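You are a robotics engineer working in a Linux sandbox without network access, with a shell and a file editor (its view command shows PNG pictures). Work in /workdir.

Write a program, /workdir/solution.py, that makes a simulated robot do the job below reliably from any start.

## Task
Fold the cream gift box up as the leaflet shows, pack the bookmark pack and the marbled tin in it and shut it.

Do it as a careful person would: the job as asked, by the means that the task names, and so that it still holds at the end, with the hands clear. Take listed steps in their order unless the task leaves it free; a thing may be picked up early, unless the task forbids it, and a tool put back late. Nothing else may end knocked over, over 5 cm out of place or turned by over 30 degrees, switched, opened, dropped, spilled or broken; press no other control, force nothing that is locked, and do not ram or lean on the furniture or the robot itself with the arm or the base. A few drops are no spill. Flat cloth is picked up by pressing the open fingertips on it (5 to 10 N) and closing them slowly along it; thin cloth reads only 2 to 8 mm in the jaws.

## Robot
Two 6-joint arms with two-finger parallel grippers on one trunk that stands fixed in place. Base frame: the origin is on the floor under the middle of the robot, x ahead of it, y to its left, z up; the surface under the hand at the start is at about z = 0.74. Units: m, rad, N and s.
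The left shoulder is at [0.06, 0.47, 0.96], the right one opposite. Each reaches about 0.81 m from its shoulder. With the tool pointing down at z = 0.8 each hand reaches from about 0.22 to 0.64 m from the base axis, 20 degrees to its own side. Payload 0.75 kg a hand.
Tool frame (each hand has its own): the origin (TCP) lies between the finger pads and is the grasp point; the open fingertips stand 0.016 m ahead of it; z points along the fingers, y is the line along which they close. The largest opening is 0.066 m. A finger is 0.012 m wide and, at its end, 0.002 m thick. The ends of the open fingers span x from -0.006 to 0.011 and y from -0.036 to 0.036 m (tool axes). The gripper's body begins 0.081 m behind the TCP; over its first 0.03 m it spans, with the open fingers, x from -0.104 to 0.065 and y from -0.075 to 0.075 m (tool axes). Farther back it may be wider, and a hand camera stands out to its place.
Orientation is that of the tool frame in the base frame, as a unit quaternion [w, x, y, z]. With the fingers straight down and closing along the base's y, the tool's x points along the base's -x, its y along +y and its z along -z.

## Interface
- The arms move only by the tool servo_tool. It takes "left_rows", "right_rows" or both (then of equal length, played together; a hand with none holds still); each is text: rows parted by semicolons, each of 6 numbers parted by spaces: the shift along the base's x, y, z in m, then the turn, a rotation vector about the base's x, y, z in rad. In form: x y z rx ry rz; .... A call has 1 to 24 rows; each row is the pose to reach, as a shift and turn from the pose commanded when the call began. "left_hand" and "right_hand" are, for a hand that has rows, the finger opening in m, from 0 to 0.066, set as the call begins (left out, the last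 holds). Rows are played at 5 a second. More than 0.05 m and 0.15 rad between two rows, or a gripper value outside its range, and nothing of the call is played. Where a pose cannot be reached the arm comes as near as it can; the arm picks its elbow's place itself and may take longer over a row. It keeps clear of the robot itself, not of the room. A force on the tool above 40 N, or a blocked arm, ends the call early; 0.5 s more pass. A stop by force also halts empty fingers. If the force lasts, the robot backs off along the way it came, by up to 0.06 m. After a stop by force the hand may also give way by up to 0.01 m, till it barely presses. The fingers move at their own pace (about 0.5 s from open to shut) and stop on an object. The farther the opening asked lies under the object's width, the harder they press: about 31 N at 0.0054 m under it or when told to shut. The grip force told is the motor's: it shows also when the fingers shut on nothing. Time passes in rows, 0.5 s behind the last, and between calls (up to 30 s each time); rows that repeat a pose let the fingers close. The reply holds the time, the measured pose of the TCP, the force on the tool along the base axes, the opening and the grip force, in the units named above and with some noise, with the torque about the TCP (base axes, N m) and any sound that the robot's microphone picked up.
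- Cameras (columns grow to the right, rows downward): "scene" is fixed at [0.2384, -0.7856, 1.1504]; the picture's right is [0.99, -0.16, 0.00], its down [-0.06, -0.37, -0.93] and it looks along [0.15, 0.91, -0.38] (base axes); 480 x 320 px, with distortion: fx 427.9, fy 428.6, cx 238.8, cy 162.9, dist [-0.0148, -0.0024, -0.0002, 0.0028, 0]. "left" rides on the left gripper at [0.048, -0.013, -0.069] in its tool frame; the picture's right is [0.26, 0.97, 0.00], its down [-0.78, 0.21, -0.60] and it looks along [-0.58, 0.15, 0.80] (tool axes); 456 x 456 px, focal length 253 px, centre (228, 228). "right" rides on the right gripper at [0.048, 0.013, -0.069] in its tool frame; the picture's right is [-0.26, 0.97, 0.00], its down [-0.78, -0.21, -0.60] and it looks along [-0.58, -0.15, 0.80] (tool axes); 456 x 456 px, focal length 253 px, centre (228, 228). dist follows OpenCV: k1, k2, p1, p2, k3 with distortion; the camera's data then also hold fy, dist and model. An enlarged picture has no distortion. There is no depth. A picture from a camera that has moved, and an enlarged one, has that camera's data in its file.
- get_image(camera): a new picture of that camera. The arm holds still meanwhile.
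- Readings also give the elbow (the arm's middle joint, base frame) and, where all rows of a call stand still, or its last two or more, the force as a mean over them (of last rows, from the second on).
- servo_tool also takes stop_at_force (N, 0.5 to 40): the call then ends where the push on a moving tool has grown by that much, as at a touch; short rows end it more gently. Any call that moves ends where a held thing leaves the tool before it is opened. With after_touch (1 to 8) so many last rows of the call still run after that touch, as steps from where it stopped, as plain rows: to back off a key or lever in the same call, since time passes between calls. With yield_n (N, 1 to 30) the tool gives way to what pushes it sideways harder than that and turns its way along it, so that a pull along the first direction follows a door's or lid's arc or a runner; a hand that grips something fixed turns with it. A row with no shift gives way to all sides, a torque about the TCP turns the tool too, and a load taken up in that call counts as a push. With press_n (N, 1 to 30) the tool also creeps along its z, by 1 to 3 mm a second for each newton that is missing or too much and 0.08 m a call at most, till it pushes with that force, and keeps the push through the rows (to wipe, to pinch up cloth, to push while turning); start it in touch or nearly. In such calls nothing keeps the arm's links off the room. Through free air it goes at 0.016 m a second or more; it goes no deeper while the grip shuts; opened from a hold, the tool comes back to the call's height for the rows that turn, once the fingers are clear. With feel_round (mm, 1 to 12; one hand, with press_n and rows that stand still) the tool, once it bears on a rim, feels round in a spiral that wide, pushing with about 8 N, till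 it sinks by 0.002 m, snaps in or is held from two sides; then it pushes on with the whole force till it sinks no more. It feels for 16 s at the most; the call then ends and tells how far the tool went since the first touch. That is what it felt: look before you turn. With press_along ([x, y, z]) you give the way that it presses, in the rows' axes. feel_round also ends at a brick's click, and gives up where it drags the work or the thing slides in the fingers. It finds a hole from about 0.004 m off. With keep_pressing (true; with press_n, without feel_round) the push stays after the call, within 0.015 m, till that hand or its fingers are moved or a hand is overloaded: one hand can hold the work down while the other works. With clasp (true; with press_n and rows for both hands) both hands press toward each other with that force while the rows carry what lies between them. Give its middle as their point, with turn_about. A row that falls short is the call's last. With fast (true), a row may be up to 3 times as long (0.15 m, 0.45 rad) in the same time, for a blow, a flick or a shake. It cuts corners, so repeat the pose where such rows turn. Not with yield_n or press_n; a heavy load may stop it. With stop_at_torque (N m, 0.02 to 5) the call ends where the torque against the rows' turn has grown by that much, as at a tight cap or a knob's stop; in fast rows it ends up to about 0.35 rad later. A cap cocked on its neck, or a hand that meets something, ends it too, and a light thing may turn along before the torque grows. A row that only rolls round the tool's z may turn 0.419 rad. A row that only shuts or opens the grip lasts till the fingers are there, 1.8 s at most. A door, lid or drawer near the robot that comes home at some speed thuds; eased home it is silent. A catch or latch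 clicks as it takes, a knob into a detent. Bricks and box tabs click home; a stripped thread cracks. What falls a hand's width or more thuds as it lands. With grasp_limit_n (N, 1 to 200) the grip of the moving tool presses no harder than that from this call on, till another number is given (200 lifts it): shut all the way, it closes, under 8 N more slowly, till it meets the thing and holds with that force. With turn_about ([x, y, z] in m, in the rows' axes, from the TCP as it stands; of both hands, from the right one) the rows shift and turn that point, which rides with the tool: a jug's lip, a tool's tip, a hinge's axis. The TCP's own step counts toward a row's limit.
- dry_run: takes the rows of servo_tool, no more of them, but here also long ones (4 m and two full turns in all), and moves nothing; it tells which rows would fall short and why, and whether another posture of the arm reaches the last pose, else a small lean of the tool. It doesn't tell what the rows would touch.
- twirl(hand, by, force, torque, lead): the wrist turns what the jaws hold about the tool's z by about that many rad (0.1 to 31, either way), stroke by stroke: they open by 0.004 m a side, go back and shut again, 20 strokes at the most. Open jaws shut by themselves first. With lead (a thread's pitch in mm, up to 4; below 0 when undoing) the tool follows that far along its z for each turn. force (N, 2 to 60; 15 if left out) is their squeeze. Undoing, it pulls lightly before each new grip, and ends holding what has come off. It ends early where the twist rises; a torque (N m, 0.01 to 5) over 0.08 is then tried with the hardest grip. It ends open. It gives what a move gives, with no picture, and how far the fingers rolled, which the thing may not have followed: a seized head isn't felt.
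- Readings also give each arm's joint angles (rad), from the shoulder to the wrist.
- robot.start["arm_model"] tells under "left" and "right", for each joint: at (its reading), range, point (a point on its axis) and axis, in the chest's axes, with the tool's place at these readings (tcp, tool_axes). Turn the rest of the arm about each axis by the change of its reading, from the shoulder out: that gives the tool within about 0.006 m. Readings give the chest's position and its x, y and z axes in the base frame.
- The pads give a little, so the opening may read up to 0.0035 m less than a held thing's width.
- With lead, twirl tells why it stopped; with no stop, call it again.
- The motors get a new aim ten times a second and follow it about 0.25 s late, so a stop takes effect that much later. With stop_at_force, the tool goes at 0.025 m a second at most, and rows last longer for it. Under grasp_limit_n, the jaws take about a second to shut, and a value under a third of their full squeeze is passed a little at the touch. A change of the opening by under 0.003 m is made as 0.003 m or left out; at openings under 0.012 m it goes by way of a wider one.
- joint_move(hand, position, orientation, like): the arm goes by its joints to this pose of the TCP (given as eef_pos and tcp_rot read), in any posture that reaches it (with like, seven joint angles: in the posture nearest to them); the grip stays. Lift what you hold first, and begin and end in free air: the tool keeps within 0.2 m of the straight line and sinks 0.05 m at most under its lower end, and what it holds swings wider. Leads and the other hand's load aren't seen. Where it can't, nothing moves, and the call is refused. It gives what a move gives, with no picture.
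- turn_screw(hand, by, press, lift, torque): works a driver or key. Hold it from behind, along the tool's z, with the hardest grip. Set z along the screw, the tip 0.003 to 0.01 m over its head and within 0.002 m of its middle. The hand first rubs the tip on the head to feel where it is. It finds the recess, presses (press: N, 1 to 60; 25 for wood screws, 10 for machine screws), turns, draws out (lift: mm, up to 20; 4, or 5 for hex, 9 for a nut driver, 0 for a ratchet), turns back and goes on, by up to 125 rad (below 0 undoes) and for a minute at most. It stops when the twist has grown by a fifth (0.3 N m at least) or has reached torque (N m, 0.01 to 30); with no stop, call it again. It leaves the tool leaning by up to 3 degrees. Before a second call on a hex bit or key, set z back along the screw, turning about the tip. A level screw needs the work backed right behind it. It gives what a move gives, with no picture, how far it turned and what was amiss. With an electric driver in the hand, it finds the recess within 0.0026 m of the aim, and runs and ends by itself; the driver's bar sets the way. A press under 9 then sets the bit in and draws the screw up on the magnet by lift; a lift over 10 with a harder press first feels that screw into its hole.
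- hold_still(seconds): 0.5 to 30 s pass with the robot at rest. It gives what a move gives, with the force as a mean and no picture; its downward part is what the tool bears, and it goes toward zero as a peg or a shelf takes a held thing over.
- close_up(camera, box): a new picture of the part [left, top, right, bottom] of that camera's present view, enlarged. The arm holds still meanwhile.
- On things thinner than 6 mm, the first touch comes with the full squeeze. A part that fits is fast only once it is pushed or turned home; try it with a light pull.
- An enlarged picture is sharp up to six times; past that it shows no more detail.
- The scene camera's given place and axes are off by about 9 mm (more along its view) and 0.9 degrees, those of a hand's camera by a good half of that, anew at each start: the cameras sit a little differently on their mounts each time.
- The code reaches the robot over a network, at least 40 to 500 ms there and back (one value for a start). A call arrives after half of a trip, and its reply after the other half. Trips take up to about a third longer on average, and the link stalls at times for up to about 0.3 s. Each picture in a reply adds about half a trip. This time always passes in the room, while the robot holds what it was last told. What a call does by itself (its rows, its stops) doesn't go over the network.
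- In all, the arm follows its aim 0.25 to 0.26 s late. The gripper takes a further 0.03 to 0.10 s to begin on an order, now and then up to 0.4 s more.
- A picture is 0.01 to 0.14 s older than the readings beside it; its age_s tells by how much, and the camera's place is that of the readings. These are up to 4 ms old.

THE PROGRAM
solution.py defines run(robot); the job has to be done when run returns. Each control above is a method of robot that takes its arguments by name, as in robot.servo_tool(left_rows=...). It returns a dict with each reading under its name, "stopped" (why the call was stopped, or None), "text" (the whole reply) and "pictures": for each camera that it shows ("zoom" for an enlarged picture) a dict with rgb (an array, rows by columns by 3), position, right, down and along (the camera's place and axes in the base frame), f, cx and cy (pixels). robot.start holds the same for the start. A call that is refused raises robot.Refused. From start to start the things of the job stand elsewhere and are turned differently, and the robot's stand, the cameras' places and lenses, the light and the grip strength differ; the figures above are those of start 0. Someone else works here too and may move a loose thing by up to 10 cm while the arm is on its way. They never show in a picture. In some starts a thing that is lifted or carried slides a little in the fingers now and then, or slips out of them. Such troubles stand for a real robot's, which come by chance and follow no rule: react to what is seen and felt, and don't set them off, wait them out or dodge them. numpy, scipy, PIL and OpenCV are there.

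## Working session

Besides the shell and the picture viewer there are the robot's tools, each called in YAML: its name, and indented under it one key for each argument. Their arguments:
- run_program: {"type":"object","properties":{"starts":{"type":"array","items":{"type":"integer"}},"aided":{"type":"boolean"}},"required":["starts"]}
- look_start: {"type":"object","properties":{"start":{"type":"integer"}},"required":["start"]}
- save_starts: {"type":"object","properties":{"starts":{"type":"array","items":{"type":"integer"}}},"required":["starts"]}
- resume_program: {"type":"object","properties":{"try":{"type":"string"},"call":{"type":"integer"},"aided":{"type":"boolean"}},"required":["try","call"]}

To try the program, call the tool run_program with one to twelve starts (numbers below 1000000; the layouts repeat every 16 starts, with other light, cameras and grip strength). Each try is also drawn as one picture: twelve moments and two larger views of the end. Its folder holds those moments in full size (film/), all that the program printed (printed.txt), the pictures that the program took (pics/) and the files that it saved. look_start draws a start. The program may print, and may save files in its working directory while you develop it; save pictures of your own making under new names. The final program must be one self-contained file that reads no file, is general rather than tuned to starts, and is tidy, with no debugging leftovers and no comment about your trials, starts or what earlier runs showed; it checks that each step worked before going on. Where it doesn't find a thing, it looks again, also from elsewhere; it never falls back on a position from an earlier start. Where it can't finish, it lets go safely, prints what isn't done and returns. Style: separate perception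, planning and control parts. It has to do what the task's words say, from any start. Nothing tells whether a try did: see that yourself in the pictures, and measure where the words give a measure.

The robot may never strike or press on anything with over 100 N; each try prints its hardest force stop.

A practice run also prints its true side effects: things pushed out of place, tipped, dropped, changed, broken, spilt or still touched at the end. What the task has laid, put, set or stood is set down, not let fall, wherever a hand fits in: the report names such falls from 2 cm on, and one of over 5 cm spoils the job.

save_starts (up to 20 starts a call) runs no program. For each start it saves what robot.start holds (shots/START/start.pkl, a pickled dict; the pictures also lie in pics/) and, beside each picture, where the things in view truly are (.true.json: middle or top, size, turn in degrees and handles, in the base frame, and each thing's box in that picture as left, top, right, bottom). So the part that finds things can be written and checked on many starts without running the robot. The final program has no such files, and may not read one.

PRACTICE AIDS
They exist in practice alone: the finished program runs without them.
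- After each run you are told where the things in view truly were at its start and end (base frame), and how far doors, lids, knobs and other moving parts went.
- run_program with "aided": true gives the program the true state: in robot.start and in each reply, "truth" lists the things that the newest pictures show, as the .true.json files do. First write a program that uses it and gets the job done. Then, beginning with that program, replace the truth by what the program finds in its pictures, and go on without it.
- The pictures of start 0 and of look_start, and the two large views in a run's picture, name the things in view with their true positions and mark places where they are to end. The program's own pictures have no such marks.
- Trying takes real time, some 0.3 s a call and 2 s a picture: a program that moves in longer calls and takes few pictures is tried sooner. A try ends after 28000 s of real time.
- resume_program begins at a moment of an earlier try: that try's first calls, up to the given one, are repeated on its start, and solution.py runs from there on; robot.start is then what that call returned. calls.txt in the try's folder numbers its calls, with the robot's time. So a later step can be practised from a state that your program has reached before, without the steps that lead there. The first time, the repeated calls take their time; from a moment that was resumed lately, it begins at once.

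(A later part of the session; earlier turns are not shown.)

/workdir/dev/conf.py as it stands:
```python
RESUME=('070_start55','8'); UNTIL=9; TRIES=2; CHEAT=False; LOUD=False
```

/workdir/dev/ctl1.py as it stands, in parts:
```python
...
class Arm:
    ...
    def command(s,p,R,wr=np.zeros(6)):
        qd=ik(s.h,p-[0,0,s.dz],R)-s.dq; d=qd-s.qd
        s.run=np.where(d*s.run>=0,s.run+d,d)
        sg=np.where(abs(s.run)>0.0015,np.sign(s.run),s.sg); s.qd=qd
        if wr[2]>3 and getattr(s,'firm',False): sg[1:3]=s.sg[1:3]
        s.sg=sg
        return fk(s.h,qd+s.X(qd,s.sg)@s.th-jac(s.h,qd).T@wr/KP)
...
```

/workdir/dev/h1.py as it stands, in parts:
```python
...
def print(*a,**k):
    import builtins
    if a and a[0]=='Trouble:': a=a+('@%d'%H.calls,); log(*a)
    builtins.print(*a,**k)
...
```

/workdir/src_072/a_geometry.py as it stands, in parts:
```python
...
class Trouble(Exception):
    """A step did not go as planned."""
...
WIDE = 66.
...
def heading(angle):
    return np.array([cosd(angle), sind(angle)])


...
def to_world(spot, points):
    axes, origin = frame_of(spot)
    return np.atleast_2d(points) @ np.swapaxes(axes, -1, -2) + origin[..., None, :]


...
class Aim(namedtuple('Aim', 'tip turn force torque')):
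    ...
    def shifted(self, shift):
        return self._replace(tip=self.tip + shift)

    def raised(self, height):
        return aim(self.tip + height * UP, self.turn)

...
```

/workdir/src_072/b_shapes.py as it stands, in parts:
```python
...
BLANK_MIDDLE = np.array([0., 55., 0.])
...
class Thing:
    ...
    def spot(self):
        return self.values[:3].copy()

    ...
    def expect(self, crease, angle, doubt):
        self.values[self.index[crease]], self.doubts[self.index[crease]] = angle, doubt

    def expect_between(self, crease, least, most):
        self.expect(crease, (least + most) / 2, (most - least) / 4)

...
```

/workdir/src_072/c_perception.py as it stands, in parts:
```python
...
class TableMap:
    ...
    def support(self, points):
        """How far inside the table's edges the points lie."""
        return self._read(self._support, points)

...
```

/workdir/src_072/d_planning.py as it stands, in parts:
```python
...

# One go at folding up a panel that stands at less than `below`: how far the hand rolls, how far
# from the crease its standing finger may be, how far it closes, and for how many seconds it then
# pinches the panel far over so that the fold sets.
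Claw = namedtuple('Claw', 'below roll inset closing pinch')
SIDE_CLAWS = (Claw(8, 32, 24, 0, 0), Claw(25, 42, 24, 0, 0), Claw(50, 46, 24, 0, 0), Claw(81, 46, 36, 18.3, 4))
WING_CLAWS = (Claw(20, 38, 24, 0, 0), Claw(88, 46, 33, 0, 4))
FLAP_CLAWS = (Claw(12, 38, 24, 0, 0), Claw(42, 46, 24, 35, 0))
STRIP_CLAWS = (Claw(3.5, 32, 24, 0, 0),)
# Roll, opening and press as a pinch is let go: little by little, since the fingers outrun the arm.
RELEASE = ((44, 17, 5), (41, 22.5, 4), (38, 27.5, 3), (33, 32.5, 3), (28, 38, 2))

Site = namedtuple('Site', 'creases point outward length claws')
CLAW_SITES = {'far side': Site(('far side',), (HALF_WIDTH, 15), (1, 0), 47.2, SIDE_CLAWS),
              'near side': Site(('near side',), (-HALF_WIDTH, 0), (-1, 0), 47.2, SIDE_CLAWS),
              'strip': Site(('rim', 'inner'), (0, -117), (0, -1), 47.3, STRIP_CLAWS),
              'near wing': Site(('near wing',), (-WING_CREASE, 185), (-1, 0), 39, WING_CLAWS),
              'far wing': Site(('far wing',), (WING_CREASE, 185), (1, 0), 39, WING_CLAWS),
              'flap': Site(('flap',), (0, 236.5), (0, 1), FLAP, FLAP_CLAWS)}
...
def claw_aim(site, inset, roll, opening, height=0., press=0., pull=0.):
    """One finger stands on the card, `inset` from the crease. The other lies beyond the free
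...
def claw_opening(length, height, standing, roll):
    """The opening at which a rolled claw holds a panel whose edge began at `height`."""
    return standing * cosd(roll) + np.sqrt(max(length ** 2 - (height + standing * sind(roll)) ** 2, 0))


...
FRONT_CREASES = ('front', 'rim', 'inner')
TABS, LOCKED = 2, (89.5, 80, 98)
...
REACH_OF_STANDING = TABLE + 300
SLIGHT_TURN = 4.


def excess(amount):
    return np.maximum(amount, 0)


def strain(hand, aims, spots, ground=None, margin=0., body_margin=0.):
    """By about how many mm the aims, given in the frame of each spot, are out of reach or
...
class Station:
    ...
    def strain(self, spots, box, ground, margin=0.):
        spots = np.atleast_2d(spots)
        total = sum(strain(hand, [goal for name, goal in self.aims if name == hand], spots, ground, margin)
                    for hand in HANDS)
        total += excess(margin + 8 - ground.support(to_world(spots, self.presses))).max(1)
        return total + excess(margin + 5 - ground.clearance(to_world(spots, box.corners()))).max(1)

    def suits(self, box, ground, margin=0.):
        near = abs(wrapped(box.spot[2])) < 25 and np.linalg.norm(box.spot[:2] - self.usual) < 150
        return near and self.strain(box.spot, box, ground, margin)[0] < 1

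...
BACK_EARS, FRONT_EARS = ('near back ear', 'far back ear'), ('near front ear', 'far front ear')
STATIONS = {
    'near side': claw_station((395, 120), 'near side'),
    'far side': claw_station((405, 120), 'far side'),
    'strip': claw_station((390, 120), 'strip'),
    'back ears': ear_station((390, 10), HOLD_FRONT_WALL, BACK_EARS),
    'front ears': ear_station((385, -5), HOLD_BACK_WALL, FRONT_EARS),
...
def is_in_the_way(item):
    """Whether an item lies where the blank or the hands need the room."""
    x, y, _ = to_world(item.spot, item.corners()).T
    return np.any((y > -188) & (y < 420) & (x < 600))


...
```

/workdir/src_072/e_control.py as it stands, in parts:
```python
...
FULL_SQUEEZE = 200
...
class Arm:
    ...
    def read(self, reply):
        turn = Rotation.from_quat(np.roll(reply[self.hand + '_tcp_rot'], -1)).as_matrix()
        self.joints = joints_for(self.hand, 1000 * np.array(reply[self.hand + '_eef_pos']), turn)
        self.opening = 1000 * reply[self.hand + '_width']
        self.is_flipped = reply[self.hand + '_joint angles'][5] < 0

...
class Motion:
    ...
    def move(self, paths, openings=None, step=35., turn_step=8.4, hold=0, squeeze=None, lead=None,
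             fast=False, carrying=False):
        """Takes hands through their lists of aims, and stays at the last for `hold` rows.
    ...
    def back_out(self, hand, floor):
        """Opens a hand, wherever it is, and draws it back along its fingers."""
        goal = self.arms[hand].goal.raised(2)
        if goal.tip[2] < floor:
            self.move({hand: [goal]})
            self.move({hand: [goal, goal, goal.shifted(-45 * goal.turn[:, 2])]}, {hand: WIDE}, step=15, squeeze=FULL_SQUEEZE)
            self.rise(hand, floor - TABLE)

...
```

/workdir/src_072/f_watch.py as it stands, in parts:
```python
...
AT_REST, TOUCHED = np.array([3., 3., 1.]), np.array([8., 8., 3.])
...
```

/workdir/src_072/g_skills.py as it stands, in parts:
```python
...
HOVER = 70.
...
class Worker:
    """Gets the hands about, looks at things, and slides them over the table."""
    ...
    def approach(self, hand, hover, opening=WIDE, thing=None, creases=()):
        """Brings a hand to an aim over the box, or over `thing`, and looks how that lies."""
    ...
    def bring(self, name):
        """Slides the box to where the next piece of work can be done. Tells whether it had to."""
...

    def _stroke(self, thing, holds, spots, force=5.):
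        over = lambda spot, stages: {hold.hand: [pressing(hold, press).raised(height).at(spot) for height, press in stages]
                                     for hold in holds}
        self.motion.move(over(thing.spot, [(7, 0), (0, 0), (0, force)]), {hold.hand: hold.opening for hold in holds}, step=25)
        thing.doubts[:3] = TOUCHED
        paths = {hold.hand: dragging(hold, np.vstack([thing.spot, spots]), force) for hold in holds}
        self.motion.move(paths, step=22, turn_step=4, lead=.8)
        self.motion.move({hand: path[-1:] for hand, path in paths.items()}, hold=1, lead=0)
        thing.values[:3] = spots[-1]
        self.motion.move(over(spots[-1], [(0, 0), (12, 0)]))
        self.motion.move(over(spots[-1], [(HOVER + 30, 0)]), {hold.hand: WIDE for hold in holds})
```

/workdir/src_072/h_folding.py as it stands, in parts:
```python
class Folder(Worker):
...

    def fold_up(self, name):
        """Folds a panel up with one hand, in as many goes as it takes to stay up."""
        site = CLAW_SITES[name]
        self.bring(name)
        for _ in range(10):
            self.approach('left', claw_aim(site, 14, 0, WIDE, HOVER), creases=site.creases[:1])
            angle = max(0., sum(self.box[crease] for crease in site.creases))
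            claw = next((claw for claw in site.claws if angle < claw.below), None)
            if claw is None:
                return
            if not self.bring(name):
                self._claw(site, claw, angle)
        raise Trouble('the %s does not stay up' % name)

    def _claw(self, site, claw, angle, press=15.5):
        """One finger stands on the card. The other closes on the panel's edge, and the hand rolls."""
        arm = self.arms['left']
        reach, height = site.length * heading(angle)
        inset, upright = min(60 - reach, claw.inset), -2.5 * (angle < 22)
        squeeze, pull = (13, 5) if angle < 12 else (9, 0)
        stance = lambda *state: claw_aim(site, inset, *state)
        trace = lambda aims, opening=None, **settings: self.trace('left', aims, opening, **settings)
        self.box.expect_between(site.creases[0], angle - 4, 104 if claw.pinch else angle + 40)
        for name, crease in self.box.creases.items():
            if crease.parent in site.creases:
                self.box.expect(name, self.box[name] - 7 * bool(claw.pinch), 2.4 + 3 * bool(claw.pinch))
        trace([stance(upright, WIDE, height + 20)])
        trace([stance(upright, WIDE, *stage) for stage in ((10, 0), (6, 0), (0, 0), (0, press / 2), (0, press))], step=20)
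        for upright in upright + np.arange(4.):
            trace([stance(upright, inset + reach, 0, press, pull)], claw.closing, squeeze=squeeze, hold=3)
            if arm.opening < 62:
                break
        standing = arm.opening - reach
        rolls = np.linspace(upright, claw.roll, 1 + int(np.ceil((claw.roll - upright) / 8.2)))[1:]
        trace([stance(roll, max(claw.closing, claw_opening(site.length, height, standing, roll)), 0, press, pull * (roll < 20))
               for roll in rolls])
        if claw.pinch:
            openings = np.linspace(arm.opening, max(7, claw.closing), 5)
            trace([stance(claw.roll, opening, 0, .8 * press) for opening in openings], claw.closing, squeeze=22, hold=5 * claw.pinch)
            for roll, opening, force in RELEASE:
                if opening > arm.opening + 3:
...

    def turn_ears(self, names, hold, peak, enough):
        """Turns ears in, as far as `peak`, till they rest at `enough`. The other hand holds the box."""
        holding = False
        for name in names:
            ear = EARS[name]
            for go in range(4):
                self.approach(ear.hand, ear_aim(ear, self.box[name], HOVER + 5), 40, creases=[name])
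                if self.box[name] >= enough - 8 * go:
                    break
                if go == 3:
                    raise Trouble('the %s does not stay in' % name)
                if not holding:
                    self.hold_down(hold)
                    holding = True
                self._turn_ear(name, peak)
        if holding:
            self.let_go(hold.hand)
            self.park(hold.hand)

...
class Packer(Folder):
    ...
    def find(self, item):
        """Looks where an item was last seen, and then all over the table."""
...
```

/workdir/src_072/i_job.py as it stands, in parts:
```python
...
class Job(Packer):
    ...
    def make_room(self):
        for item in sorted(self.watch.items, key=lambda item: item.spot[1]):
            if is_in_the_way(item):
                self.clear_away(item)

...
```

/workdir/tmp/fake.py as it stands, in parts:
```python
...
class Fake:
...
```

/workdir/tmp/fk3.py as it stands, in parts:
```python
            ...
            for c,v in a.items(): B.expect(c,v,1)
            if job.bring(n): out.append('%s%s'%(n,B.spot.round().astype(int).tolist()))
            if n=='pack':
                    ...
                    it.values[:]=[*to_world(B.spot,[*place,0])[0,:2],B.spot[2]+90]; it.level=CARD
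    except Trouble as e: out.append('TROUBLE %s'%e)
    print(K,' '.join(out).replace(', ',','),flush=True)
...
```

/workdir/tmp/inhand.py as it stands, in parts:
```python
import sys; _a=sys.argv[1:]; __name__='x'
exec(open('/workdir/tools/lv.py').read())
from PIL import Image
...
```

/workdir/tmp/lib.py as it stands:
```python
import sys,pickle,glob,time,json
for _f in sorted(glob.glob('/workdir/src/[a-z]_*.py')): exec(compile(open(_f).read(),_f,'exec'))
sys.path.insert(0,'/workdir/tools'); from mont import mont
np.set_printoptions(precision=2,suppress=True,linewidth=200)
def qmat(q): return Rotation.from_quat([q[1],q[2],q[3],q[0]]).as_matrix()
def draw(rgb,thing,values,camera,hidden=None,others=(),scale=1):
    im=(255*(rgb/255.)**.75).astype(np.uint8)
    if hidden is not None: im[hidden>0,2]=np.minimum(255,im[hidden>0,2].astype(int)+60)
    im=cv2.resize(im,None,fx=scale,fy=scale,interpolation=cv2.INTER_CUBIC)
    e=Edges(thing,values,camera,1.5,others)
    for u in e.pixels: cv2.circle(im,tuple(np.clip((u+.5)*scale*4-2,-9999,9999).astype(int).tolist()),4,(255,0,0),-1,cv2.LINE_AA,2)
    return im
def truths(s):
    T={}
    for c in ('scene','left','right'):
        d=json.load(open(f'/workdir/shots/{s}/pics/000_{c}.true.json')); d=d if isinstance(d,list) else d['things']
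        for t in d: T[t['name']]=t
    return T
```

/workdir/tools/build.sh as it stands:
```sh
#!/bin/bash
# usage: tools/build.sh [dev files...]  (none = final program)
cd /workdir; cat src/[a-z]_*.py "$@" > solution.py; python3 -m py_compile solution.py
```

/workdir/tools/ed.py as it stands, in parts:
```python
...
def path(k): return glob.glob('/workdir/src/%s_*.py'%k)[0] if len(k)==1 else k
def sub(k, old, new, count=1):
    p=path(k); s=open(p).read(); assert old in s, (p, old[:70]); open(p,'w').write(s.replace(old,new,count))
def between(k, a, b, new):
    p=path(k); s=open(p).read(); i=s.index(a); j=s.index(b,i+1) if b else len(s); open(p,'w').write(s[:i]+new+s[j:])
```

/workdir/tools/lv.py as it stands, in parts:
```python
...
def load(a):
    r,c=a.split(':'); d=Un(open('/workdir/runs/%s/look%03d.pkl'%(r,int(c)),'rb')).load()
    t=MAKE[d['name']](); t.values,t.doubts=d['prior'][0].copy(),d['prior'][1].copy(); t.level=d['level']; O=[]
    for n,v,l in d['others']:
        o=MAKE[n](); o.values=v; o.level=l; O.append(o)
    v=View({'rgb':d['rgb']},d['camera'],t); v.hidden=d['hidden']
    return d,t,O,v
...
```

View /workdir/tmp/pv.png

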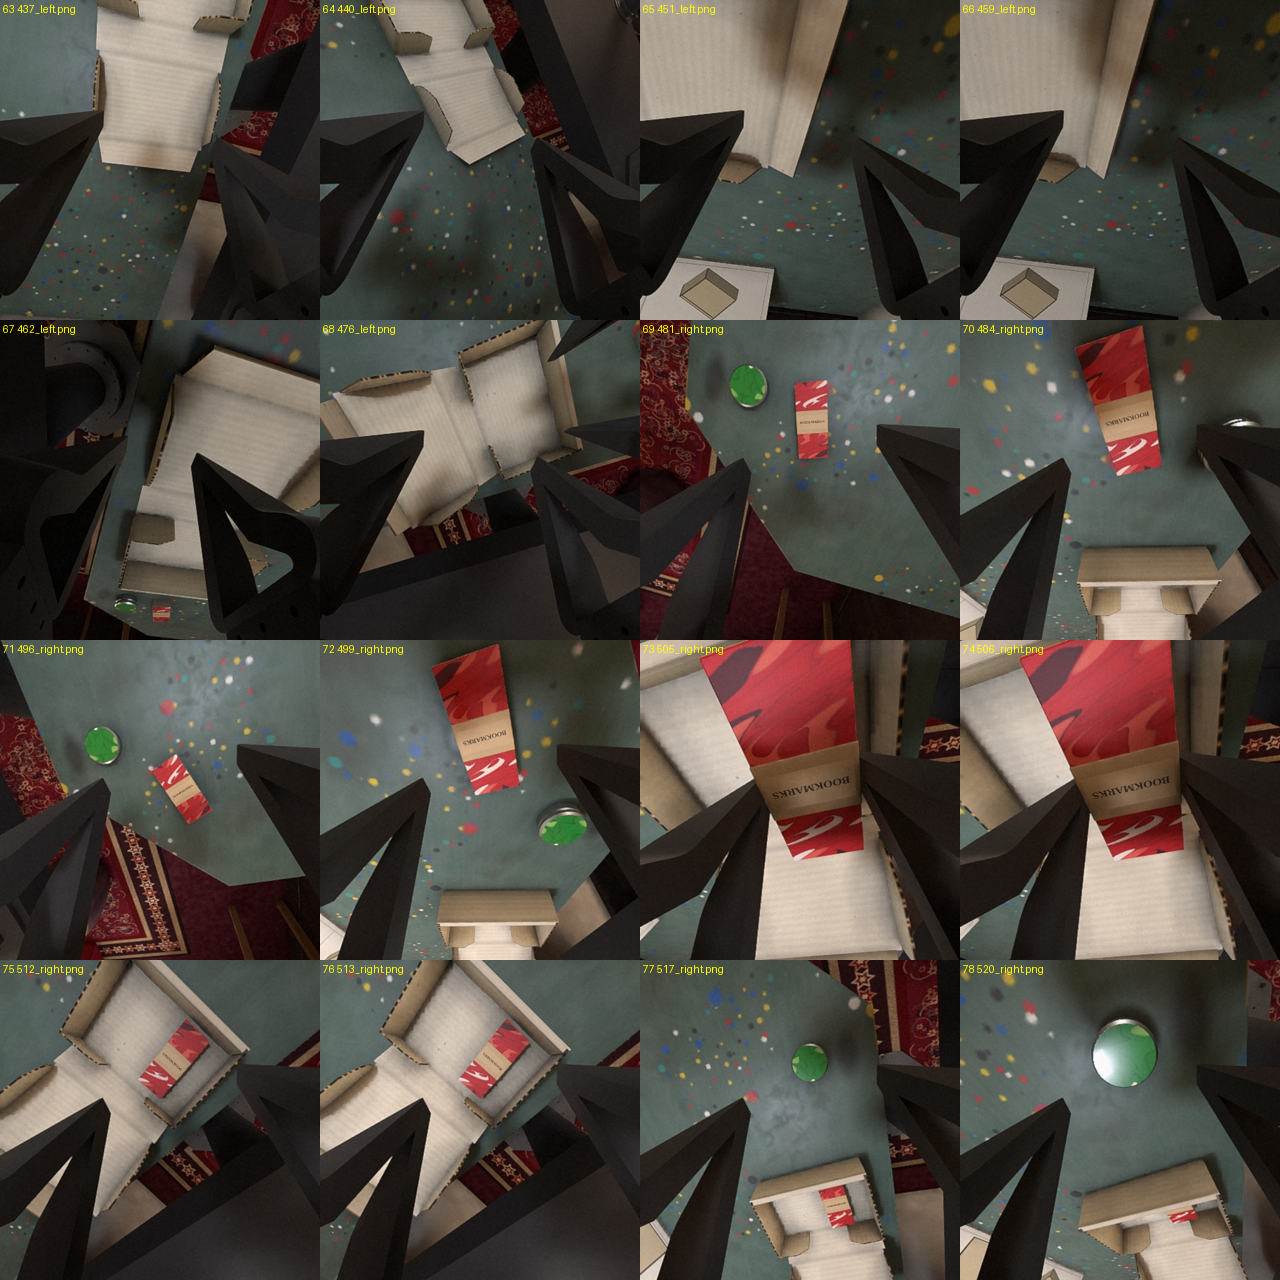

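```bash
cd /workdir && python3 - <<'EOF'
import sys; sys.path.insert(0,'/workdir/tools')
from ed import *
sub('d','''# One go at folding up a panel that stands at less than `below`: how far the hand rolls, how far
# from the crease its standing finger may be, how far it closes, and for how many seconds it then
# pinches the panel far over so that the fold sets.
Claw = namedtuple('Claw', 'below roll inset closing pinch')
SIDE_CLAWS = (Claw(8, 32, 24, 0, 0), Claw(25, 42, 24, 0, 0), Claw(50, 46, 24, 0, 0), Claw(81, 46, 36, 18.3, 4))
WING_CLAWS = (Claw(20, 38, 24, 0, 0), Claw(88, 46, 33, 0, 4))
FLAP_CLAWS = (Claw(12, 38, 24, 0, 0), Claw(42, 46, 24, 35, 0))
STRIP_CLAWS = (Claw(3.5, 32, 24, 0, 0),)
''','''# One go at folding up a panel that stands at less than `below`: how far the hand rolls, how far
# from the crease its standing finger may be, how far it closes, how hard it pulls inward so that
# a flat panel's edge does not slip, and for how many seconds it then pinches the panel far over
# so that the fold sets.
Claw = namedtuple('Claw', 'below roll inset closing pull pinch', defaults=(0, 0))
SIDE_CLAWS = (Claw(8, 32, 24, 36, pull=4), Claw(25, 42, 24, 0), Claw(50, 46, 24, 0), Claw(81, 46, 36, 18.3, pinch=4))
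WING_CLAWS = (Claw(12, 38, 24, 28, pull=5), Claw(20, 38, 24, 0), Claw(88, 46, 33, 0, pinch=4))
FLAP_CLAWS = (Claw(12, 38, 24, 28, pull=5), Claw(42, 46, 24, 35))
STRIP_CLAWS = (Claw(3.5, 32, 24, 40),)
''')
sub('d','''        total += excess(margin + 8 - ground.support(to_world(spots, self.presses))).max(1)
''','''        total += excess(margin + 8 - ground.support(to_world(spots, self.presses))).max(1)
        total += excess(margin + OVERHANG_MARGIN - ground.support(to_world(spots, BLANK_MIDDLE)))[:, 0]
''')
sub('d','''SLIGHT_TURN = 4.
''','''SLIGHT_TURN = 4.
OVERHANG_MARGIN = 70.  # of table around the middle of the blank, so that a shove does not tip it off
''')
between('h','''    def fold_up(self, name):''','''    def turn_ears(''','''    def fold_up(self, name):
        """Folds a panel up with one hand, in as many goes as it takes to stay up."""
        site, tilt = CLAW_SITES[name], -2.5
        self.bring(name)
        for _ in range(10):
            self.approach('left', claw_aim(site, 14, 0, WIDE, HOVER), creases=site.creases[:1])
            angle = max(0., sum(self.box[crease] for crease in site.creases))
            claw = next((claw for claw in site.claws if angle < claw.below), None)
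            if claw is None:
                return
            if not self.bring(name):
                tilt += 2 * self._claw(site, claw, angle, tilt * (angle < 22))
        raise Trouble('the %s does not stay up' % name)

    def _claw(self, site, claw, angle, tilt, press=15.5):
        """One finger stands on the card. The other closes on the panel's edge, and the hand rolls.
        Tells whether the card slid away under the standing finger instead."""
        arm = self.arms['left']
        reach, height = site.length * heading(angle)
        inset = min(60 - reach, claw.inset)
        stance = lambda *state: claw_aim(site, inset, *state)
        trace = lambda aims, opening=None, **settings: self.trace('left', aims, opening, **settings)
        self.box.expect_between(site.creases[0], angle - 4, 104 if claw.pinch else angle + 40)
        for name, crease in self.box.creases.items():
            if crease.parent in site.creases:
                self.box.expect(name, self.box[name] - 7 * bool(claw.pinch), 2.4 + 3 * bool(claw.pinch))
        trace([stance(tilt, WIDE, height + 20)])
        trace([stance(tilt, WIDE, *stage) for stage in ((10, 0), (6, 0), (0, 0), (0, press / 2), (0, press))], step=20)
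        least = inset + reach - 13 if angle < 8 else claw.closing
        for tilt in tilt + np.arange(4.):
            trace([stance(tilt, inset + reach, 0, press, claw.pull)], least, squeeze=9 + .8 * claw.pull, hold=3)
            if arm.opening < 62:
                break
        if angle < 8 and arm.opening < least + 2.5:
            trace([stance(tilt, arm.opening, lift) for lift in (2, 25)])
            return True
        standing = arm.opening - reach
        rolls = np.linspace(tilt, claw.roll, 1 + int(np.ceil((claw.roll - tilt) / 8.2)))[1:]
        trace([stance(roll, max(claw.closing, claw_opening(site.length, height, standing, roll)), 0, press, claw.pull * (roll < 20))
               for roll in rolls], claw.closing)
        if claw.pinch and arm.opening < 39:
            openings = np.linspace(arm.opening, max(7, claw.closing), 5)
            trace([stance(claw.roll, opening, 0, .7 * press) for opening in openings], claw.closing, squeeze=22, hold=5 * claw.pinch)
            for roll, opening, force in RELEASE:
                if opening > arm.opening + 3:
                    trace([stance(roll, opening, 0, force)], opening, squeeze=FULL_SQUEEZE)
            trace([stance(18, 38, 2), stance(10, 38, 8)], 38)
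            trace([stance(8, 50, 10), stance(0, 50, site.length + 15)], 50)
        else:
            narrow, wide = arm.opening, np.clip(arm.opening + 16, 50, WIDE)
            trace([stance(.7 * claw.roll, (narrow + wide) / 2, 1, 3), stance(.5 * claw.roll, wide, 4),
                   stance(.4 * claw.roll, wide, 8), stance(0, wide, .8 * site.length + 20)], wide, squeeze=FULL_SQUEEZE)
        return False

''')
sub('e','''        """Opens a hand, wherever it is, and draws it back along its fingers."""
        goal = self.arms[hand].goal.raised(2)
        if goal.tip[2] < floor:
            self.move({hand: [goal]})
            self.move({hand: [goal, goal, goal.shifted(-45 * goal.turn[:, 2])]}, {hand: WIDE}, step=15, squeeze=FULL_SQUEEZE)
''','''        """Loosens a hand's grip, wherever it is, and draws it back along its fingers."""
        arm = self.arms[hand]
        goal = arm.goal.raised(4 + 7 * abs(arm.goal.turn[2, 1]))
        if goal.tip[2] < floor:
            self.move({hand: [goal]})
            self.move({hand: [goal, goal, goal.shifted(-45 * goal.turn[:, 2])]}, {hand: arm.opening + 14}, step=15,
                      squeeze=FULL_SQUEEZE)
''')
sub('i','''            if is_in_the_way(item):
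''','''            if item.doubts[0] >= TOUCHED[0]:
                self.find(item)
            if is_in_the_way(item):
''')
sub('g','''    def _stroke(self, thing, holds, spots, force=5.):
''','''    def _stroke(self, thing, holds, spots):
        force = 5. if thing is self.box else 7.
''')
EOF
cat tools/ed.py; cat tmp/fake.py | head -50
```

```text
import glob
def path(k): return glob.glob('/workdir/src/%s_*.py'%k)[0] if len(k)==1 else k
def sub(k, old, new, count=1):
    p=path(k); s=open(p).read(); assert old in s, (p, old[:70]); open(p,'w').write(s.replace(old,new,count))
def between(k, a, b, new):
    p=path(k); s=open(p).read(); i=s.index(a); j=s.index(b,i+1) if b else len(s); open(p,'w').write(s[:i]+new+s[j:])
import sys; sys.path.insert(0,'/workdir/tmp')
from lib import *
class Fake:
    "kinematic stand-in: arms follow exactly; pictures are the start pictures"
    class Refused(Exception): pass
    def __init__(s,k):
        s.start=pickle.load(open(f'/workdir/shots/{k}/start.pkl','rb')); s.p={h:(np.array(s.start[h+'_eef_pos']),qmat(s.start[h+'_tcp_rot'])) for h in HANDS}; s.t=0; s.n=0; s.w={h:.066 for h in HANDS}
    def servo_tool(s,**k):
        s.n+=1
        for h in HANDS:
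            if h+'_rows' in k:
                R=np.array([[float(x) for x in r.split()] for r in k[h+'_rows'].split(';')]); assert len(R)<=24
                d=np.diff(np.vstack([np.zeros(6),R]),axis=0); assert np.linalg.norm(d[:,:3],axis=1).max()<(.15 if k.get('fast') else .05)
                s.p[h]=(s.p[h][0]+R[-1,:3],rotation(R[-1,3:])@s.p[h][1]); s.w[h]=k.get(h+'_hand',s.w[h])
        s.t+=len(R)*.2+.5
        r={'stopped':None,'text':''}
        for h in HANDS: r.update({h+'_eef_pos':s.p[h][0],h+'_tcp_rot':np.roll(Rotation.from_matrix(s.p[h][1]).as_quat(),1),h+'_width':s.w[h],h+'_joint angles':[1]*7})
        return r
    def get_image(s,camera): return {'text':'','pictures':{camera:s.start['pictures'][camera]}}
if __name__=='__main__':
  for k in (12,7,10):
    r=Fake(k); w=Worker(r); w.watch.sight_blank=lambda shot: print(shot.hand,w.arms[shot.hand].goal.tip,w.arms[shot.hand].joints) or 1
    t=time.time(); w.survey(); print(r.t,r.n,time.time()-t,w.box.spot)
```

```bash
cd /workdir && python3 - <<'EOF'
import sys; sys.path.insert(0,'/workdir/tools')
from ed import *
sub('h','''        site, tilt = CLAW_SITES[name], -2.5
''','''        site, tilts = CLAW_SITES[name], [-2.5, -.5, -4.]
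''')
sub('h','''            if not self.bring(name):
                tilt += 2 * self._claw(site, claw, angle, tilt * (angle < 22))
''','''            if not self.bring(name) and not self._claw(site, claw, angle, tilts[0] * (angle < 22)):
                tilts.append(tilts.pop(0))
''')
sub('h','''        Tells whether the card slid away under the standing finger instead."""''','''        Tells whether the fingers got a hold."""''')
sub('h','''            trace([stance(tilt, arm.opening, lift) for lift in (2, 25)])
            return True''','''            trace([stance(tilt, arm.opening, lift) for lift in (2, 25)])
            return False''')
sub('h','''wide, squeeze=FULL_SQUEEZE)
        return False''','''wide, squeeze=FULL_SQUEEZE)
        return True''')
s=open('tmp/fk3.py').read()
s=s.replace("out.append('%s%s'%(n,B.spot.round().astype(int).tolist()))","out.append('%s%s s%.0f'%(n,B.spot.round().astype(int).tolist(),w.ground.support(to_world(B.spot,BLANK_MIDDLE))[0]))")
open('tmp/fk3.py','w').write(s)
EOF
ls runs/05*/survey.pkl | sed 's/.*start//; s/\/.*//' | sort -n | uniq | tr '\n' ' '; (python3 tmp/fk3.py 0 1 2 3 4 5 6 7 > tmp/o1.txt 2>&1 &) ; python3 tmp/fk3.py 8 9 10 11 12 13 14 15 > tmp/o2.txt 2>&1; sleep 20; cat tmp/o1.txt tmp/o2.txt | sed 's/b\[.*//'
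```

```text
0 2 7 10 12 15 0 bL bLR bLR bL near side[390,140,0] s153 bL front ears[380,-10,0] s148 
Traceback (most recent call last):
  File "/workdir/tmp/fk3.py", line 5, in <module>
    d=pickle.load(open(glob.glob('/workdir/runs/05*_start%s/survey.pkl'%K)[-1],'rb'))
                       ~~~~~~~~~~~~~~~~~~~~~~~~~~~~~~~~~~~~~~~~~~~~~~~~~~~^^^^
IndexError: list index out of range
Traceback (most recent call last):
  File "/workdir/tmp/fk3.py", line 5, in <module>
    d=pickle.load(open(glob.glob('/workdir/runs/05*_start%s/survey.pkl'%K)[-1],'rb'))
                       ~~~~~~~~~~~~~~~~~~~~~~~~~~~~~~~~~~~~~~~~~~~~~~~~~~~^^^^
IndexError: list index out of range
```

```bash
cd /workdir && ls runs/0[67]*/ck01.pkl | sed 's/runs.//; s/.ck01.pkl//' | awk -F_start '{printf "%s:%s(%d) ",$1,$2,$2%16}'; echo; cat tmp/lib.py | head -30; cat > tmp/fk4.py <<'EOF'
import sys,os; sys.path.insert(0,'/workdir/tmp')
from fake import *
import lib
os.makedirs('/tmp/fk',exist_ok=True); os.chdir('/tmp/fk')
G=globals()
for K in sys.argv[1:]:
    r=Fake(0)
    class Un(pickle.Unpickler):
        def persistent_load(s,n): return r if n=='robot' else G[n]
    job,_,_=Un(open(glob.glob('/workdir/runs/%s/ck01.pkl'%K)[-1],'rb')).load(); w=job.watch; out=[]
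    for h,a in job.arms.items(): r.p[h]=(a.command.tcp/1000,a.command.turn)
    def look(hand,thing,searches=None,load=None,guesses=None):
        thing.doubts[:]=1; return True
    w.look=look; w.sight_blank=lambda s:True
    def st(t,h,sp): out.append(t.name[0]+''.join(x.hand[0] for x in h).upper()); Worker._stroke(job,t,h,sp)
    job._stroke=st; B=job.box
    A={'near side':{},'far side':{'near side':85},'strip':{'far side':85},'back ears':{'rim':7},'front ears':{n:90 for n in BACK_EARS},'front':{n:85 for n in FRONT_EARS},'near wing':dict(zip(FRONT_CREASES,LOCKED)),'far wing':{'near wing':92},'flap':{'far wing':95},'back':{'flap':50},'pack':{'back':35},'shut':{}}
    try:
        job.make_room()
        for n,a in A.items():
            for c,v in a.items(): B.expect(c,v,1)
            if job.bring(n): out.append('%s%s s%.0f'%(n,B.spot.round().astype(int).tolist(),w.ground.support(to_world(B.spot,BLANK_MIDDLE))[0]))
            if not STATIONS[n].suits(B,w.ground): out.append('UNSUIT %s %.0f'%(n,STATIONS[n].strain(B.spot,B,w.ground)[0]))
    except Trouble as e: out.append('TROUBLE %s'%e)
    print(K,int(K.split('start')[1])%16,' '.join(out).replace(', ',','),flush=True)
EOF
```

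```text
060:1(1) 060:10(10) 060:12(12) 060:2(2) 061:1(1) 061:10(10) 061:12(12) 061:2(2) 062:1(1) 062:10(10) 062:12(12) 063:16(0) 063:18(2) 063:22(6) 063:26(10) 063:28(12) 063:31(15) 065:16(0) 065:18(2) 065:22(6) 065:26(10) 065:28(12) 065:31(15) 069:32(0) 069:34(2) 069:37(5) 069:41(9) 069:42(10) 069:47(15) 070:49(1) 070:51(3) 070:52(4) 070:55(7) 070:56(8) 070:59(11) 
import sys,pickle,glob,time,json
for _f in sorted(glob.glob('/workdir/src/[a-z]_*.py')): exec(compile(open(_f).read(),_f,'exec'))
sys.path.insert(0,'/workdir/tools'); from mont import mont
np.set_printoptions(precision=2,suppress=True,linewidth=200)
def qmat(q): return Rotation.from_quat([q[1],q[2],q[3],q[0]]).as_matrix()
def draw(rgb,thing,values,camera,hidden=None,others=(),scale=1):
    im=(255*(rgb/255.)**.75).astype(np.uint8)
    if hidden is not None: im[hidden>0,2]=np.minimum(255,im[hidden>0,2].astype(int)+60)
    im=cv2.resize(im,None,fx=scale,fy=scale,interpolation=cv2.INTER_CUBIC)
    e=Edges(thing,values,camera,1.5,others)
    for u in e.pixels: cv2.circle(im,tuple(np.clip((u+.5)*scale*4-2,-9999,9999).astype(int).tolist()),4,(255,0,0),-1,cv2.LINE_AA,2)
    return im
def truths(s):
    T={}
    for c in ('scene','left','right'):
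        d=json.load(open(f'/workdir/shots/{s}/pics/000_{c}.true.json')); d=d if isinstance(d,list) else d['things']
        for t in d: T[t['name']]=t
    return T
```

```bash
cd /workdir && (python3 tmp/fk4.py 069_start32 069_start34 069_start37 069_start41 069_start42 069_start47 > tmp/o1.txt 2>&1 &) ; python3 tmp/fk4.py 070_start49 070_start51 070_start52 070_start55 070_start56 070_start59 > tmp/o2.txt 2>&1; sleep 15; cat tmp/o1.txt tmp/o2.txt | cut -c1-330
```

```text
069_start32 0 bLR bLR bLR near side[390,140,0] s147 bL front ears[380,-10,0] s148
069_start34 2 bR tR bL bLR bL near side[390,140,0] s98 bL front ears[380,-10,0] s197
069_start37 5 bR tR bLR near side[390,140,0] s98 bL front ears[380,-10,0] s195
069_start41 9 bL near side[386,121,-14] s168 bLR front ears[380,-10,0] s148
069_start42 10 bL bLR bLR bL near side[430,170,0] s94 bL back ears[420,30,0] s84 bL front ears[420,-30,0] s84
069_start47 15 bLR near side[390,140,0] s206 bL front ears[380,-10,0] s188
070_start49 1 bLR near side[390,140,0] s150 bL front ears[380,-10,0] s140
070_start51 3 bR bL bLR bLR bL near side[390,140,0] s192 bL front ears[380,-10,0] s189
070_start52 4 bLR bL near side[390,140,0] s102 bL front ears[380,-10,0] s85
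070_start55 7 bR tR bL bLR near side[390,140,0] s110 bL front ears[380,-10,0] s205
070_start56 8 bLR near side[390,140,0] s198 bL front ears[380,-10,0] s196
070_start59 11 bLR near side[390,140,0] s150 bL front ears[380,-10,0] s140
```

```bash
cd /workdir && echo "RESUME=None; UNTIL=13; TRIES=6; CHEAT=False; LOUD=False" > dev/conf.py && tools/build.sh dev/h1.py
```

```text
(no output)
```

run_program:
  starts: [61,66,67,68,70,71,72,74,76,77,78,79]
  aided: true

```text
start 61: the program ran to its end; ended at 1048 s after 584 calls; force stops 0; side effects: none; picture: runs/073_start61/film.png
truly, at the start (base frame, m): cream gift box middle [0.53, 0.281, 0.741], turned -38.0 degrees; bookmark pack middle [0.529, -0.024, 0.749], turned 117.0 degrees; cream gift box inside top [0.531, 0.282, 0.743], turned -38.0 degrees; marbled tin middle [0.366, 0.04, 0.75], turned -156.0 degrees; cream gift box left front ear middle [0.382, 0.279, 0.741], turned to -0.0 degrees (shut 90.0, open 0.0); cream gift box left side middle [0.439, 0.352, 0.741], turned to 0.0 degrees (shut 90.0, open 0.0); cream gift box front wall middle [0.474, 0.21, 0.741], turned to -0.0 degrees (shut 90.0, open 0.0); cream gift box wall top middle [0.457, 0.188, 0.741], turned to -0.0 degrees (shut 90.0, open 0.0); cream gift box left back ear middle [0.494, 0.422, 0.741], turned to 0.0 degrees (shut 90.0, open 0.0); cream gift box inner wall middle [0.441, 0.168, 0.741], turned to 0.0 degrees (shut 90.0, open 0.0); cream gift box back wall middle [0.585, 0.352, 0.741], turned to -0.0 degrees (shut 90.0, open 0.0); cream gift box right front ear middle [0.563, 0.137, 0.741], turned to -0.0 degrees (shut 90.0, open 0.0); cream gift box left lid wing middle [0.557, 0.485, 0.741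], turned to 0.0 degrees (shut 90.0, open 0.0); cream gift box right side middle [0.62, 0.21, 0.741], turned to 0.0 degrees (shut 90.0, open 0.0); cream gift box lid middle [0.638, 0.419, 0.741], turned to -0.0 degrees (shut 90.0, open 0.0); cream gift box right back ear middle [0.675, 0.28, 0.741], turned to 0.0 degrees (shut 90.0, open 0.0)
truly, at the end (base frame, m): cream gift box middle [0.398, -0.028, 0.741], turned -5.0 degrees; bookmark pack middle [0.362, -0.025, 0.752], turned 175.0 degrees; cream gift box inside top [0.398, -0.027, 0.743], turned -5.0 degrees; cream gift box wall top middle [0.392, -0.091, 0.789], turned to 82.5 degrees (shut 90.0, open 0.0); cream gift box front wall middle [0.391, -0.095, 0.765], turned to 89.4 degrees (shut 90.0, open 0.0); cream gift box inner wall middle [0.392, -0.088, 0.766], turned to 96.5 degrees (shut 90.0, open 0.0); cream gift box lid flap middle [0.392, -0.083, 0.77], turned to 87.1 degrees (shut 90.0, open 0.0); cream gift box right front ear middle [0.454, -0.097, 0.765], turned to 89.6 degrees (shut 90.0, open 0.0); cream gift box left back ear middle [0.338, 0.041, 0.765], turned to 89.5 degrees (shut 90.0, open 0.0); cream gift box lid middle [0.398, -0.021, 0.789], turned to 92.4 degrees (shut 90.0, open 0.0); cream gift box back wall middle [0.404, 0.039, 0.765], turned to 87.3 degrees (shut 90.0, open 0.0); cream gift box left lid wing middle [0.311, -0.016, 0.771], turned to 89.0 degrees (shut 90.0, open 0.0); cream gift box left side middle [0.306, -0.02, 0.765], turned to 89.1 degrees (shut 90.0, open 0.0); cream gift box right back ear middle [0.468, 0.029, 0.765], turned to 89.5 degrees (shut 90.0, open 0.0); cream gift box right lid wing middle [0.484, -0.032, 0.771], turned to 93.1 degrees (shut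 90.0, open 0.0); cream gift box right side middle [0.489, -0.037, 0.765], turned to 89.1 degrees (shut 90.0, open 0.0)
truly, parts that move: cream gift box left front ear turns from 90 (shut) to 0 (open) degrees: -0 at the start, -16.1 to 152.4 on the way, 89.6 at the end; cream gift box left side turns from 90 (shut) to 0 (open) degrees: 0 at the start, -0.1 to 141.8 on the way, 89.1 at the end; cream gift box front wall turns from 90 (shut) to 0 (open) degrees: -0 at the start, -0.2 to 91.3 on the way, 89.4 at the end; cream gift box wall top turns from 90 (shut) to 0 (open) degrees: -0 at the start, -0.1 to 92.3 on the way, 82.5 at the end; cream gift box left back ear turns from 90 (shut) to 0 (open) degrees: 0 at the start, -16.1 to 162.4 on the way, 89.5 at the end; cream gift box inner wall turns from 90 (shut) to 0 (open) degrees: 0 at the start, -1.4 to 109.5 on the way, 96.5 at the end; cream gift box back wall turns from 90 (shut) to 0 (open) degrees: -0 at the start, -11.9 to 90.6 on the way, 87.3 at the end; cream gift box right front ear turns from 90 (shut) to 0 (open) degrees: -0 at the start, -21.7 to 146.7 on the way, 89.6 at the end
0 things @0-47 t81 [525.7 277.5 -38.3] 
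1 room @47-78 t136 [525.7 277.5 -38.3] 
2 ready @78-137 t239 [388.  133.8  -4.7] 
3 up @137-222 t382 [383.4 139.8  -5.5] ns=82 nfe=-2 nbe=-2 fs=85 ffe=-7 fbe=-7
4 wall @222-233 t400 [380.4 141.5  -5.6] ri=8 ns=82 nfe=-2 nbe=-2 fs=85 ffe=-7 fbe=-7
5 in @233-270 t476 [380.7 145.1  -5.5] ri=8 ns=81 nbe=91 fs=85 ffe=-7 fbe=89
6 in @270-319 t568 [391.9  -4.1  -5.5] ri=8 ns=83 nfe=82 nbe=90 fs=80 ffe=83 fbe=88
7 wall @319-356 t641 [390.6  -4.   -5.3] fr=90 ri=80 in=99 ns=89 nfe=90 nbe=90 fs=89 ffe=90 fbe=88
8 up @356-455 t819 [388.3 -31.4  -5.4] fr=90 ri=80 in=99 fl=49 nfe=90 nbe=90 nw=96 ffe=90 fbe=88 fw=94
9 wall @455-471 t850 [391.  -32.7  -5.3] fr=90 ri=80 in=99 fl=48 ns=89 nfe=90 nbe=90 nw=89 fs=89 ffe=90 fbe=89
10 pack @471-493 t886 [391.9 -31.3  -5.2] fr=90 ri=80 in=99 ba=37 fl=48 ns=89 nfe=90 nbe=90 nw=89 ffe=90 fbe=89
Trouble: the box does not show @512
Trouble: the tin is not in the hand @526
11 tin @493-551 t986 [392.8 -31.9  -5.2] fr=90 ri=80 in=99 ba=37 fl=48 nfe=90 nbe=90 nw=89 fs=89 ffe=90 fbe=89 fw=94
12 box @551-582 t1040 [394.5 -27.8  -5.5] fr=89 ri=82 in=96 li=92 fl=87 ns=89 nfe=90 nbe=90 nw=89 fs=89 ffe=90 fw=93

start 66: the program ran to its end; ended at 846 s after 519 calls; force stops 0; side effects: none; picture: runs/073_start66/film.png
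truly, at the start (base frame, m): cream gift box middle [0.523, 0.286, 0.741], turned -48.0 degrees; bookmark pack middle [0.488, 0.033, 0.749], turned 137.0 degrees; cream gift box inside top [0.524, 0.287, 0.743], turned -48.0 degrees; marbled tin middle [0.349, 0.045, 0.75], turned -93.0 degrees; cream gift box left front ear middle [0.377, 0.309, 0.741], turned to -0.0 degrees (shut 90.0, open 0.0); cream gift box left side middle [0.445, 0.371, 0.741], turned to 0.0 degrees (shut 90.0, open 0.0); cream gift box front wall middle [0.456, 0.225, 0.741], turned to -0.0 degrees (shut 90.0, open 0.0); cream gift box wall top middle [0.436, 0.207, 0.741], turned to -0.0 degrees (shut 90.0, open 0.0); cream gift box inner wall middle [0.416, 0.189, 0.741], turned to 0.0 degrees (shut 90.0, open 0.0); cream gift box left back ear middle [0.512, 0.431, 0.741], turned to 0.0 degrees (shut 90.0, open 0.0); cream gift box right front ear middle [0.531, 0.138, 0.741], turned to -0.0 degrees (shut 90.0, open 0.0); cream gift box back wall middle [0.589, 0.346, 0.741], turned to -0.0 degrees (shut 90.0, open 0.0); cream gift box left lid wing middle [0.585, 0.483, 0.741], turned to 0.0 degrees (shut 90.0, open 0.0); cream gift box right side middle [0.6, 0.2, 0.741], turned to 0.0 degrees (shut 90.0, open 0.0); cream gift box lid middle [0.653, 0.403, 0.741], turned to -0.0 degrees (shut 90.0, open 0.0); cream gift box right back ear middle [0.666, 0.261, 0.741], turned to 0.0 degrees (shut 90.0, open 0.0)
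truly, at the end (base frame, m): cream gift box middle [0.389, -0.011, 0.741], turned -5.0 degrees; bookmark pack middle [0.361, -0.005, 0.752], turned 176.0 degrees; cream gift box inside top [0.39, -0.01, 0.743], turned -5.0 degrees; marbled tin middle [0.423, -0.012, 0.753], turned -49.0 degrees; cream gift box wall top middle [0.384, -0.075, 0.789], turned to 81.1 degrees (shut 90.0, open 0.0); cream gift box front wall middle [0.384, -0.078, 0.765], turned to 89.4 degrees (shut 90.0, open 0.0); cream gift box inner wall middle [0.385, -0.071, 0.766], turned to 97.9 degrees (shut 90.0, open 0.0); cream gift box lid flap middle [0.385, -0.066, 0.771], turned to 87.5 degrees (shut 90.0, open 0.0); cream gift box left back ear middle [0.329, 0.057, 0.765], turned to 89.5 degrees (shut 90.0, open 0.0); cream gift box right front ear middle [0.447, -0.079, 0.766], turned to 89.6 degrees (shut 90.0, open 0.0); cream gift box back wall middle [0.395, 0.056, 0.765], turned to 87.2 degrees (shut 90.0, open 0.0); cream gift box lid middle [0.39, -0.004, 0.789], turned to 92.0 degrees (shut 90.0, open 0.0); cream gift box right back ear middle [0.46, 0.047, 0.765], turned to 89.5 degrees (shut 90.0, open 0.0); cream gift box left lid wing middle [0.303, 0.0, 0.772], turned to 90.0 degrees (shut 90.0, open 0.0); cream gift box left side middle [0.298, -0.004, 0.765], turned to 89.1 degrees (shut 90.0, open 0.0); cream gift box right lid wing middle [0.476, -0.014, 0.772], turned to 92.8 degrees (shut 90.0, open 0.0)
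truly, parts that move: cream gift box left front ear turns from 90 (shut) to 0 (open) degrees: -0 at the start, -11.5 to 152.5 on the way, 89.6 at the end; cream gift box left side turns from 90 (shut) to 0 (open) degrees: 0 at the start, -0.2 to 140 on the way, 89.1 at the end; cream gift box front wall turns from 90 (shut) to 0 (open) degrees: -0 at the start, -0.2 to 91.4 on the way, 89.4 at the end; cream gift box wall top turns from 90 (shut) to 0 (open) degrees: -0 at the start, -0.1 to 98.1 on the way, 81.1 at the end; cream gift box inner wall turns from 90 (shut) to 0 (open) degrees: 0 at the start, -1.4 to 108.4 on the way, 97.9 at the end; cream gift box left back ear turns from 90 (shut) to 0 (open) degrees: 0 at the start, -11.4 to 162 on the way, 89.5 at the end; cream gift box right front ear turns from 90 (shut) to 0 (open) degrees: -0 at the start, -21.7 to 145.6 on the way, 89.6 at the end; cream gift box back wall turns from 90 (shut) to 0 (open) degrees: -0 at the start, -7.9 to 90.5 on the way, 87.2 at the end
0 things @0-47 t72 [520.6 280.7 -48. ] 
1 room @47-66 t108 [520.6 280.7 -48. ] 
2 ready @66-125 t200 [389.  132.2  -5. ] 
3 up @125-210 t325 [399.4 134.2  -4.8] ns=81 fs=84 ffe=-6 fbe=-6
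4 wall @210-221 t341 [396.5 137.3  -5.1] ri=6 ns=81 fs=84 ffe=-6 fbe=-6
5 in @221-252 t402 [396.8 139.8  -4.9] ri=6 ns=82 nbe=90 fs=84 ffe=-6 fbe=89
6 in @252-295 t476 [392.3  -0.1  -5.2] ri=7 ns=82 nfe=85 nbe=90 fs=80 ffe=83 fbe=88
7 wall @295-334 t547 [387.7  -0.6  -3.7] fr=90 ri=79 in=100 ns=89 nfe=90 nbe=86 fs=89 ffe=90 fbe=88
8 up @334-426 t699 [382.5 -13.2  -4.7] fr=90 ri=79 in=100 fl=53 ns=89 nfe=90 nbe=86 nw=94 fbe=88 fw=94
9 wall @426-442 t728 [385.2 -13.8  -4. ] fr=90 ri=79 in=100 fl=51 ns=89 nfe=90 nbe=89 nw=90 fs=89 ffe=90 fbe=89
10 pack @442-466 t763 [385.  -12.5  -4.3] fr=90 ri=79 in=100 ba=38 fl=51 ns=89 nfe=90 nbe=89 nw=90 fbe=89 fw=94
11 tin @466-486 t790 [386.5 -14.1  -4.2] fr=90 ri=79 in=100 ba=38 fl=51 nfe=90 nw=90 fs=89 ffe=90 fbe=89 fw=94
12 box @486-517 t837 [386.7 -13.9  -4.9] fr=89 ri=81 in=98 ba=87 li=92 fl=88 ns=89 nfe=90 nbe=90 nw=90 ffe=90 fw=93

start 67: the program ran to its end; ended at 953 s after 531 calls; force stops 0; side effects: none; picture: runs/073_start67/film.png
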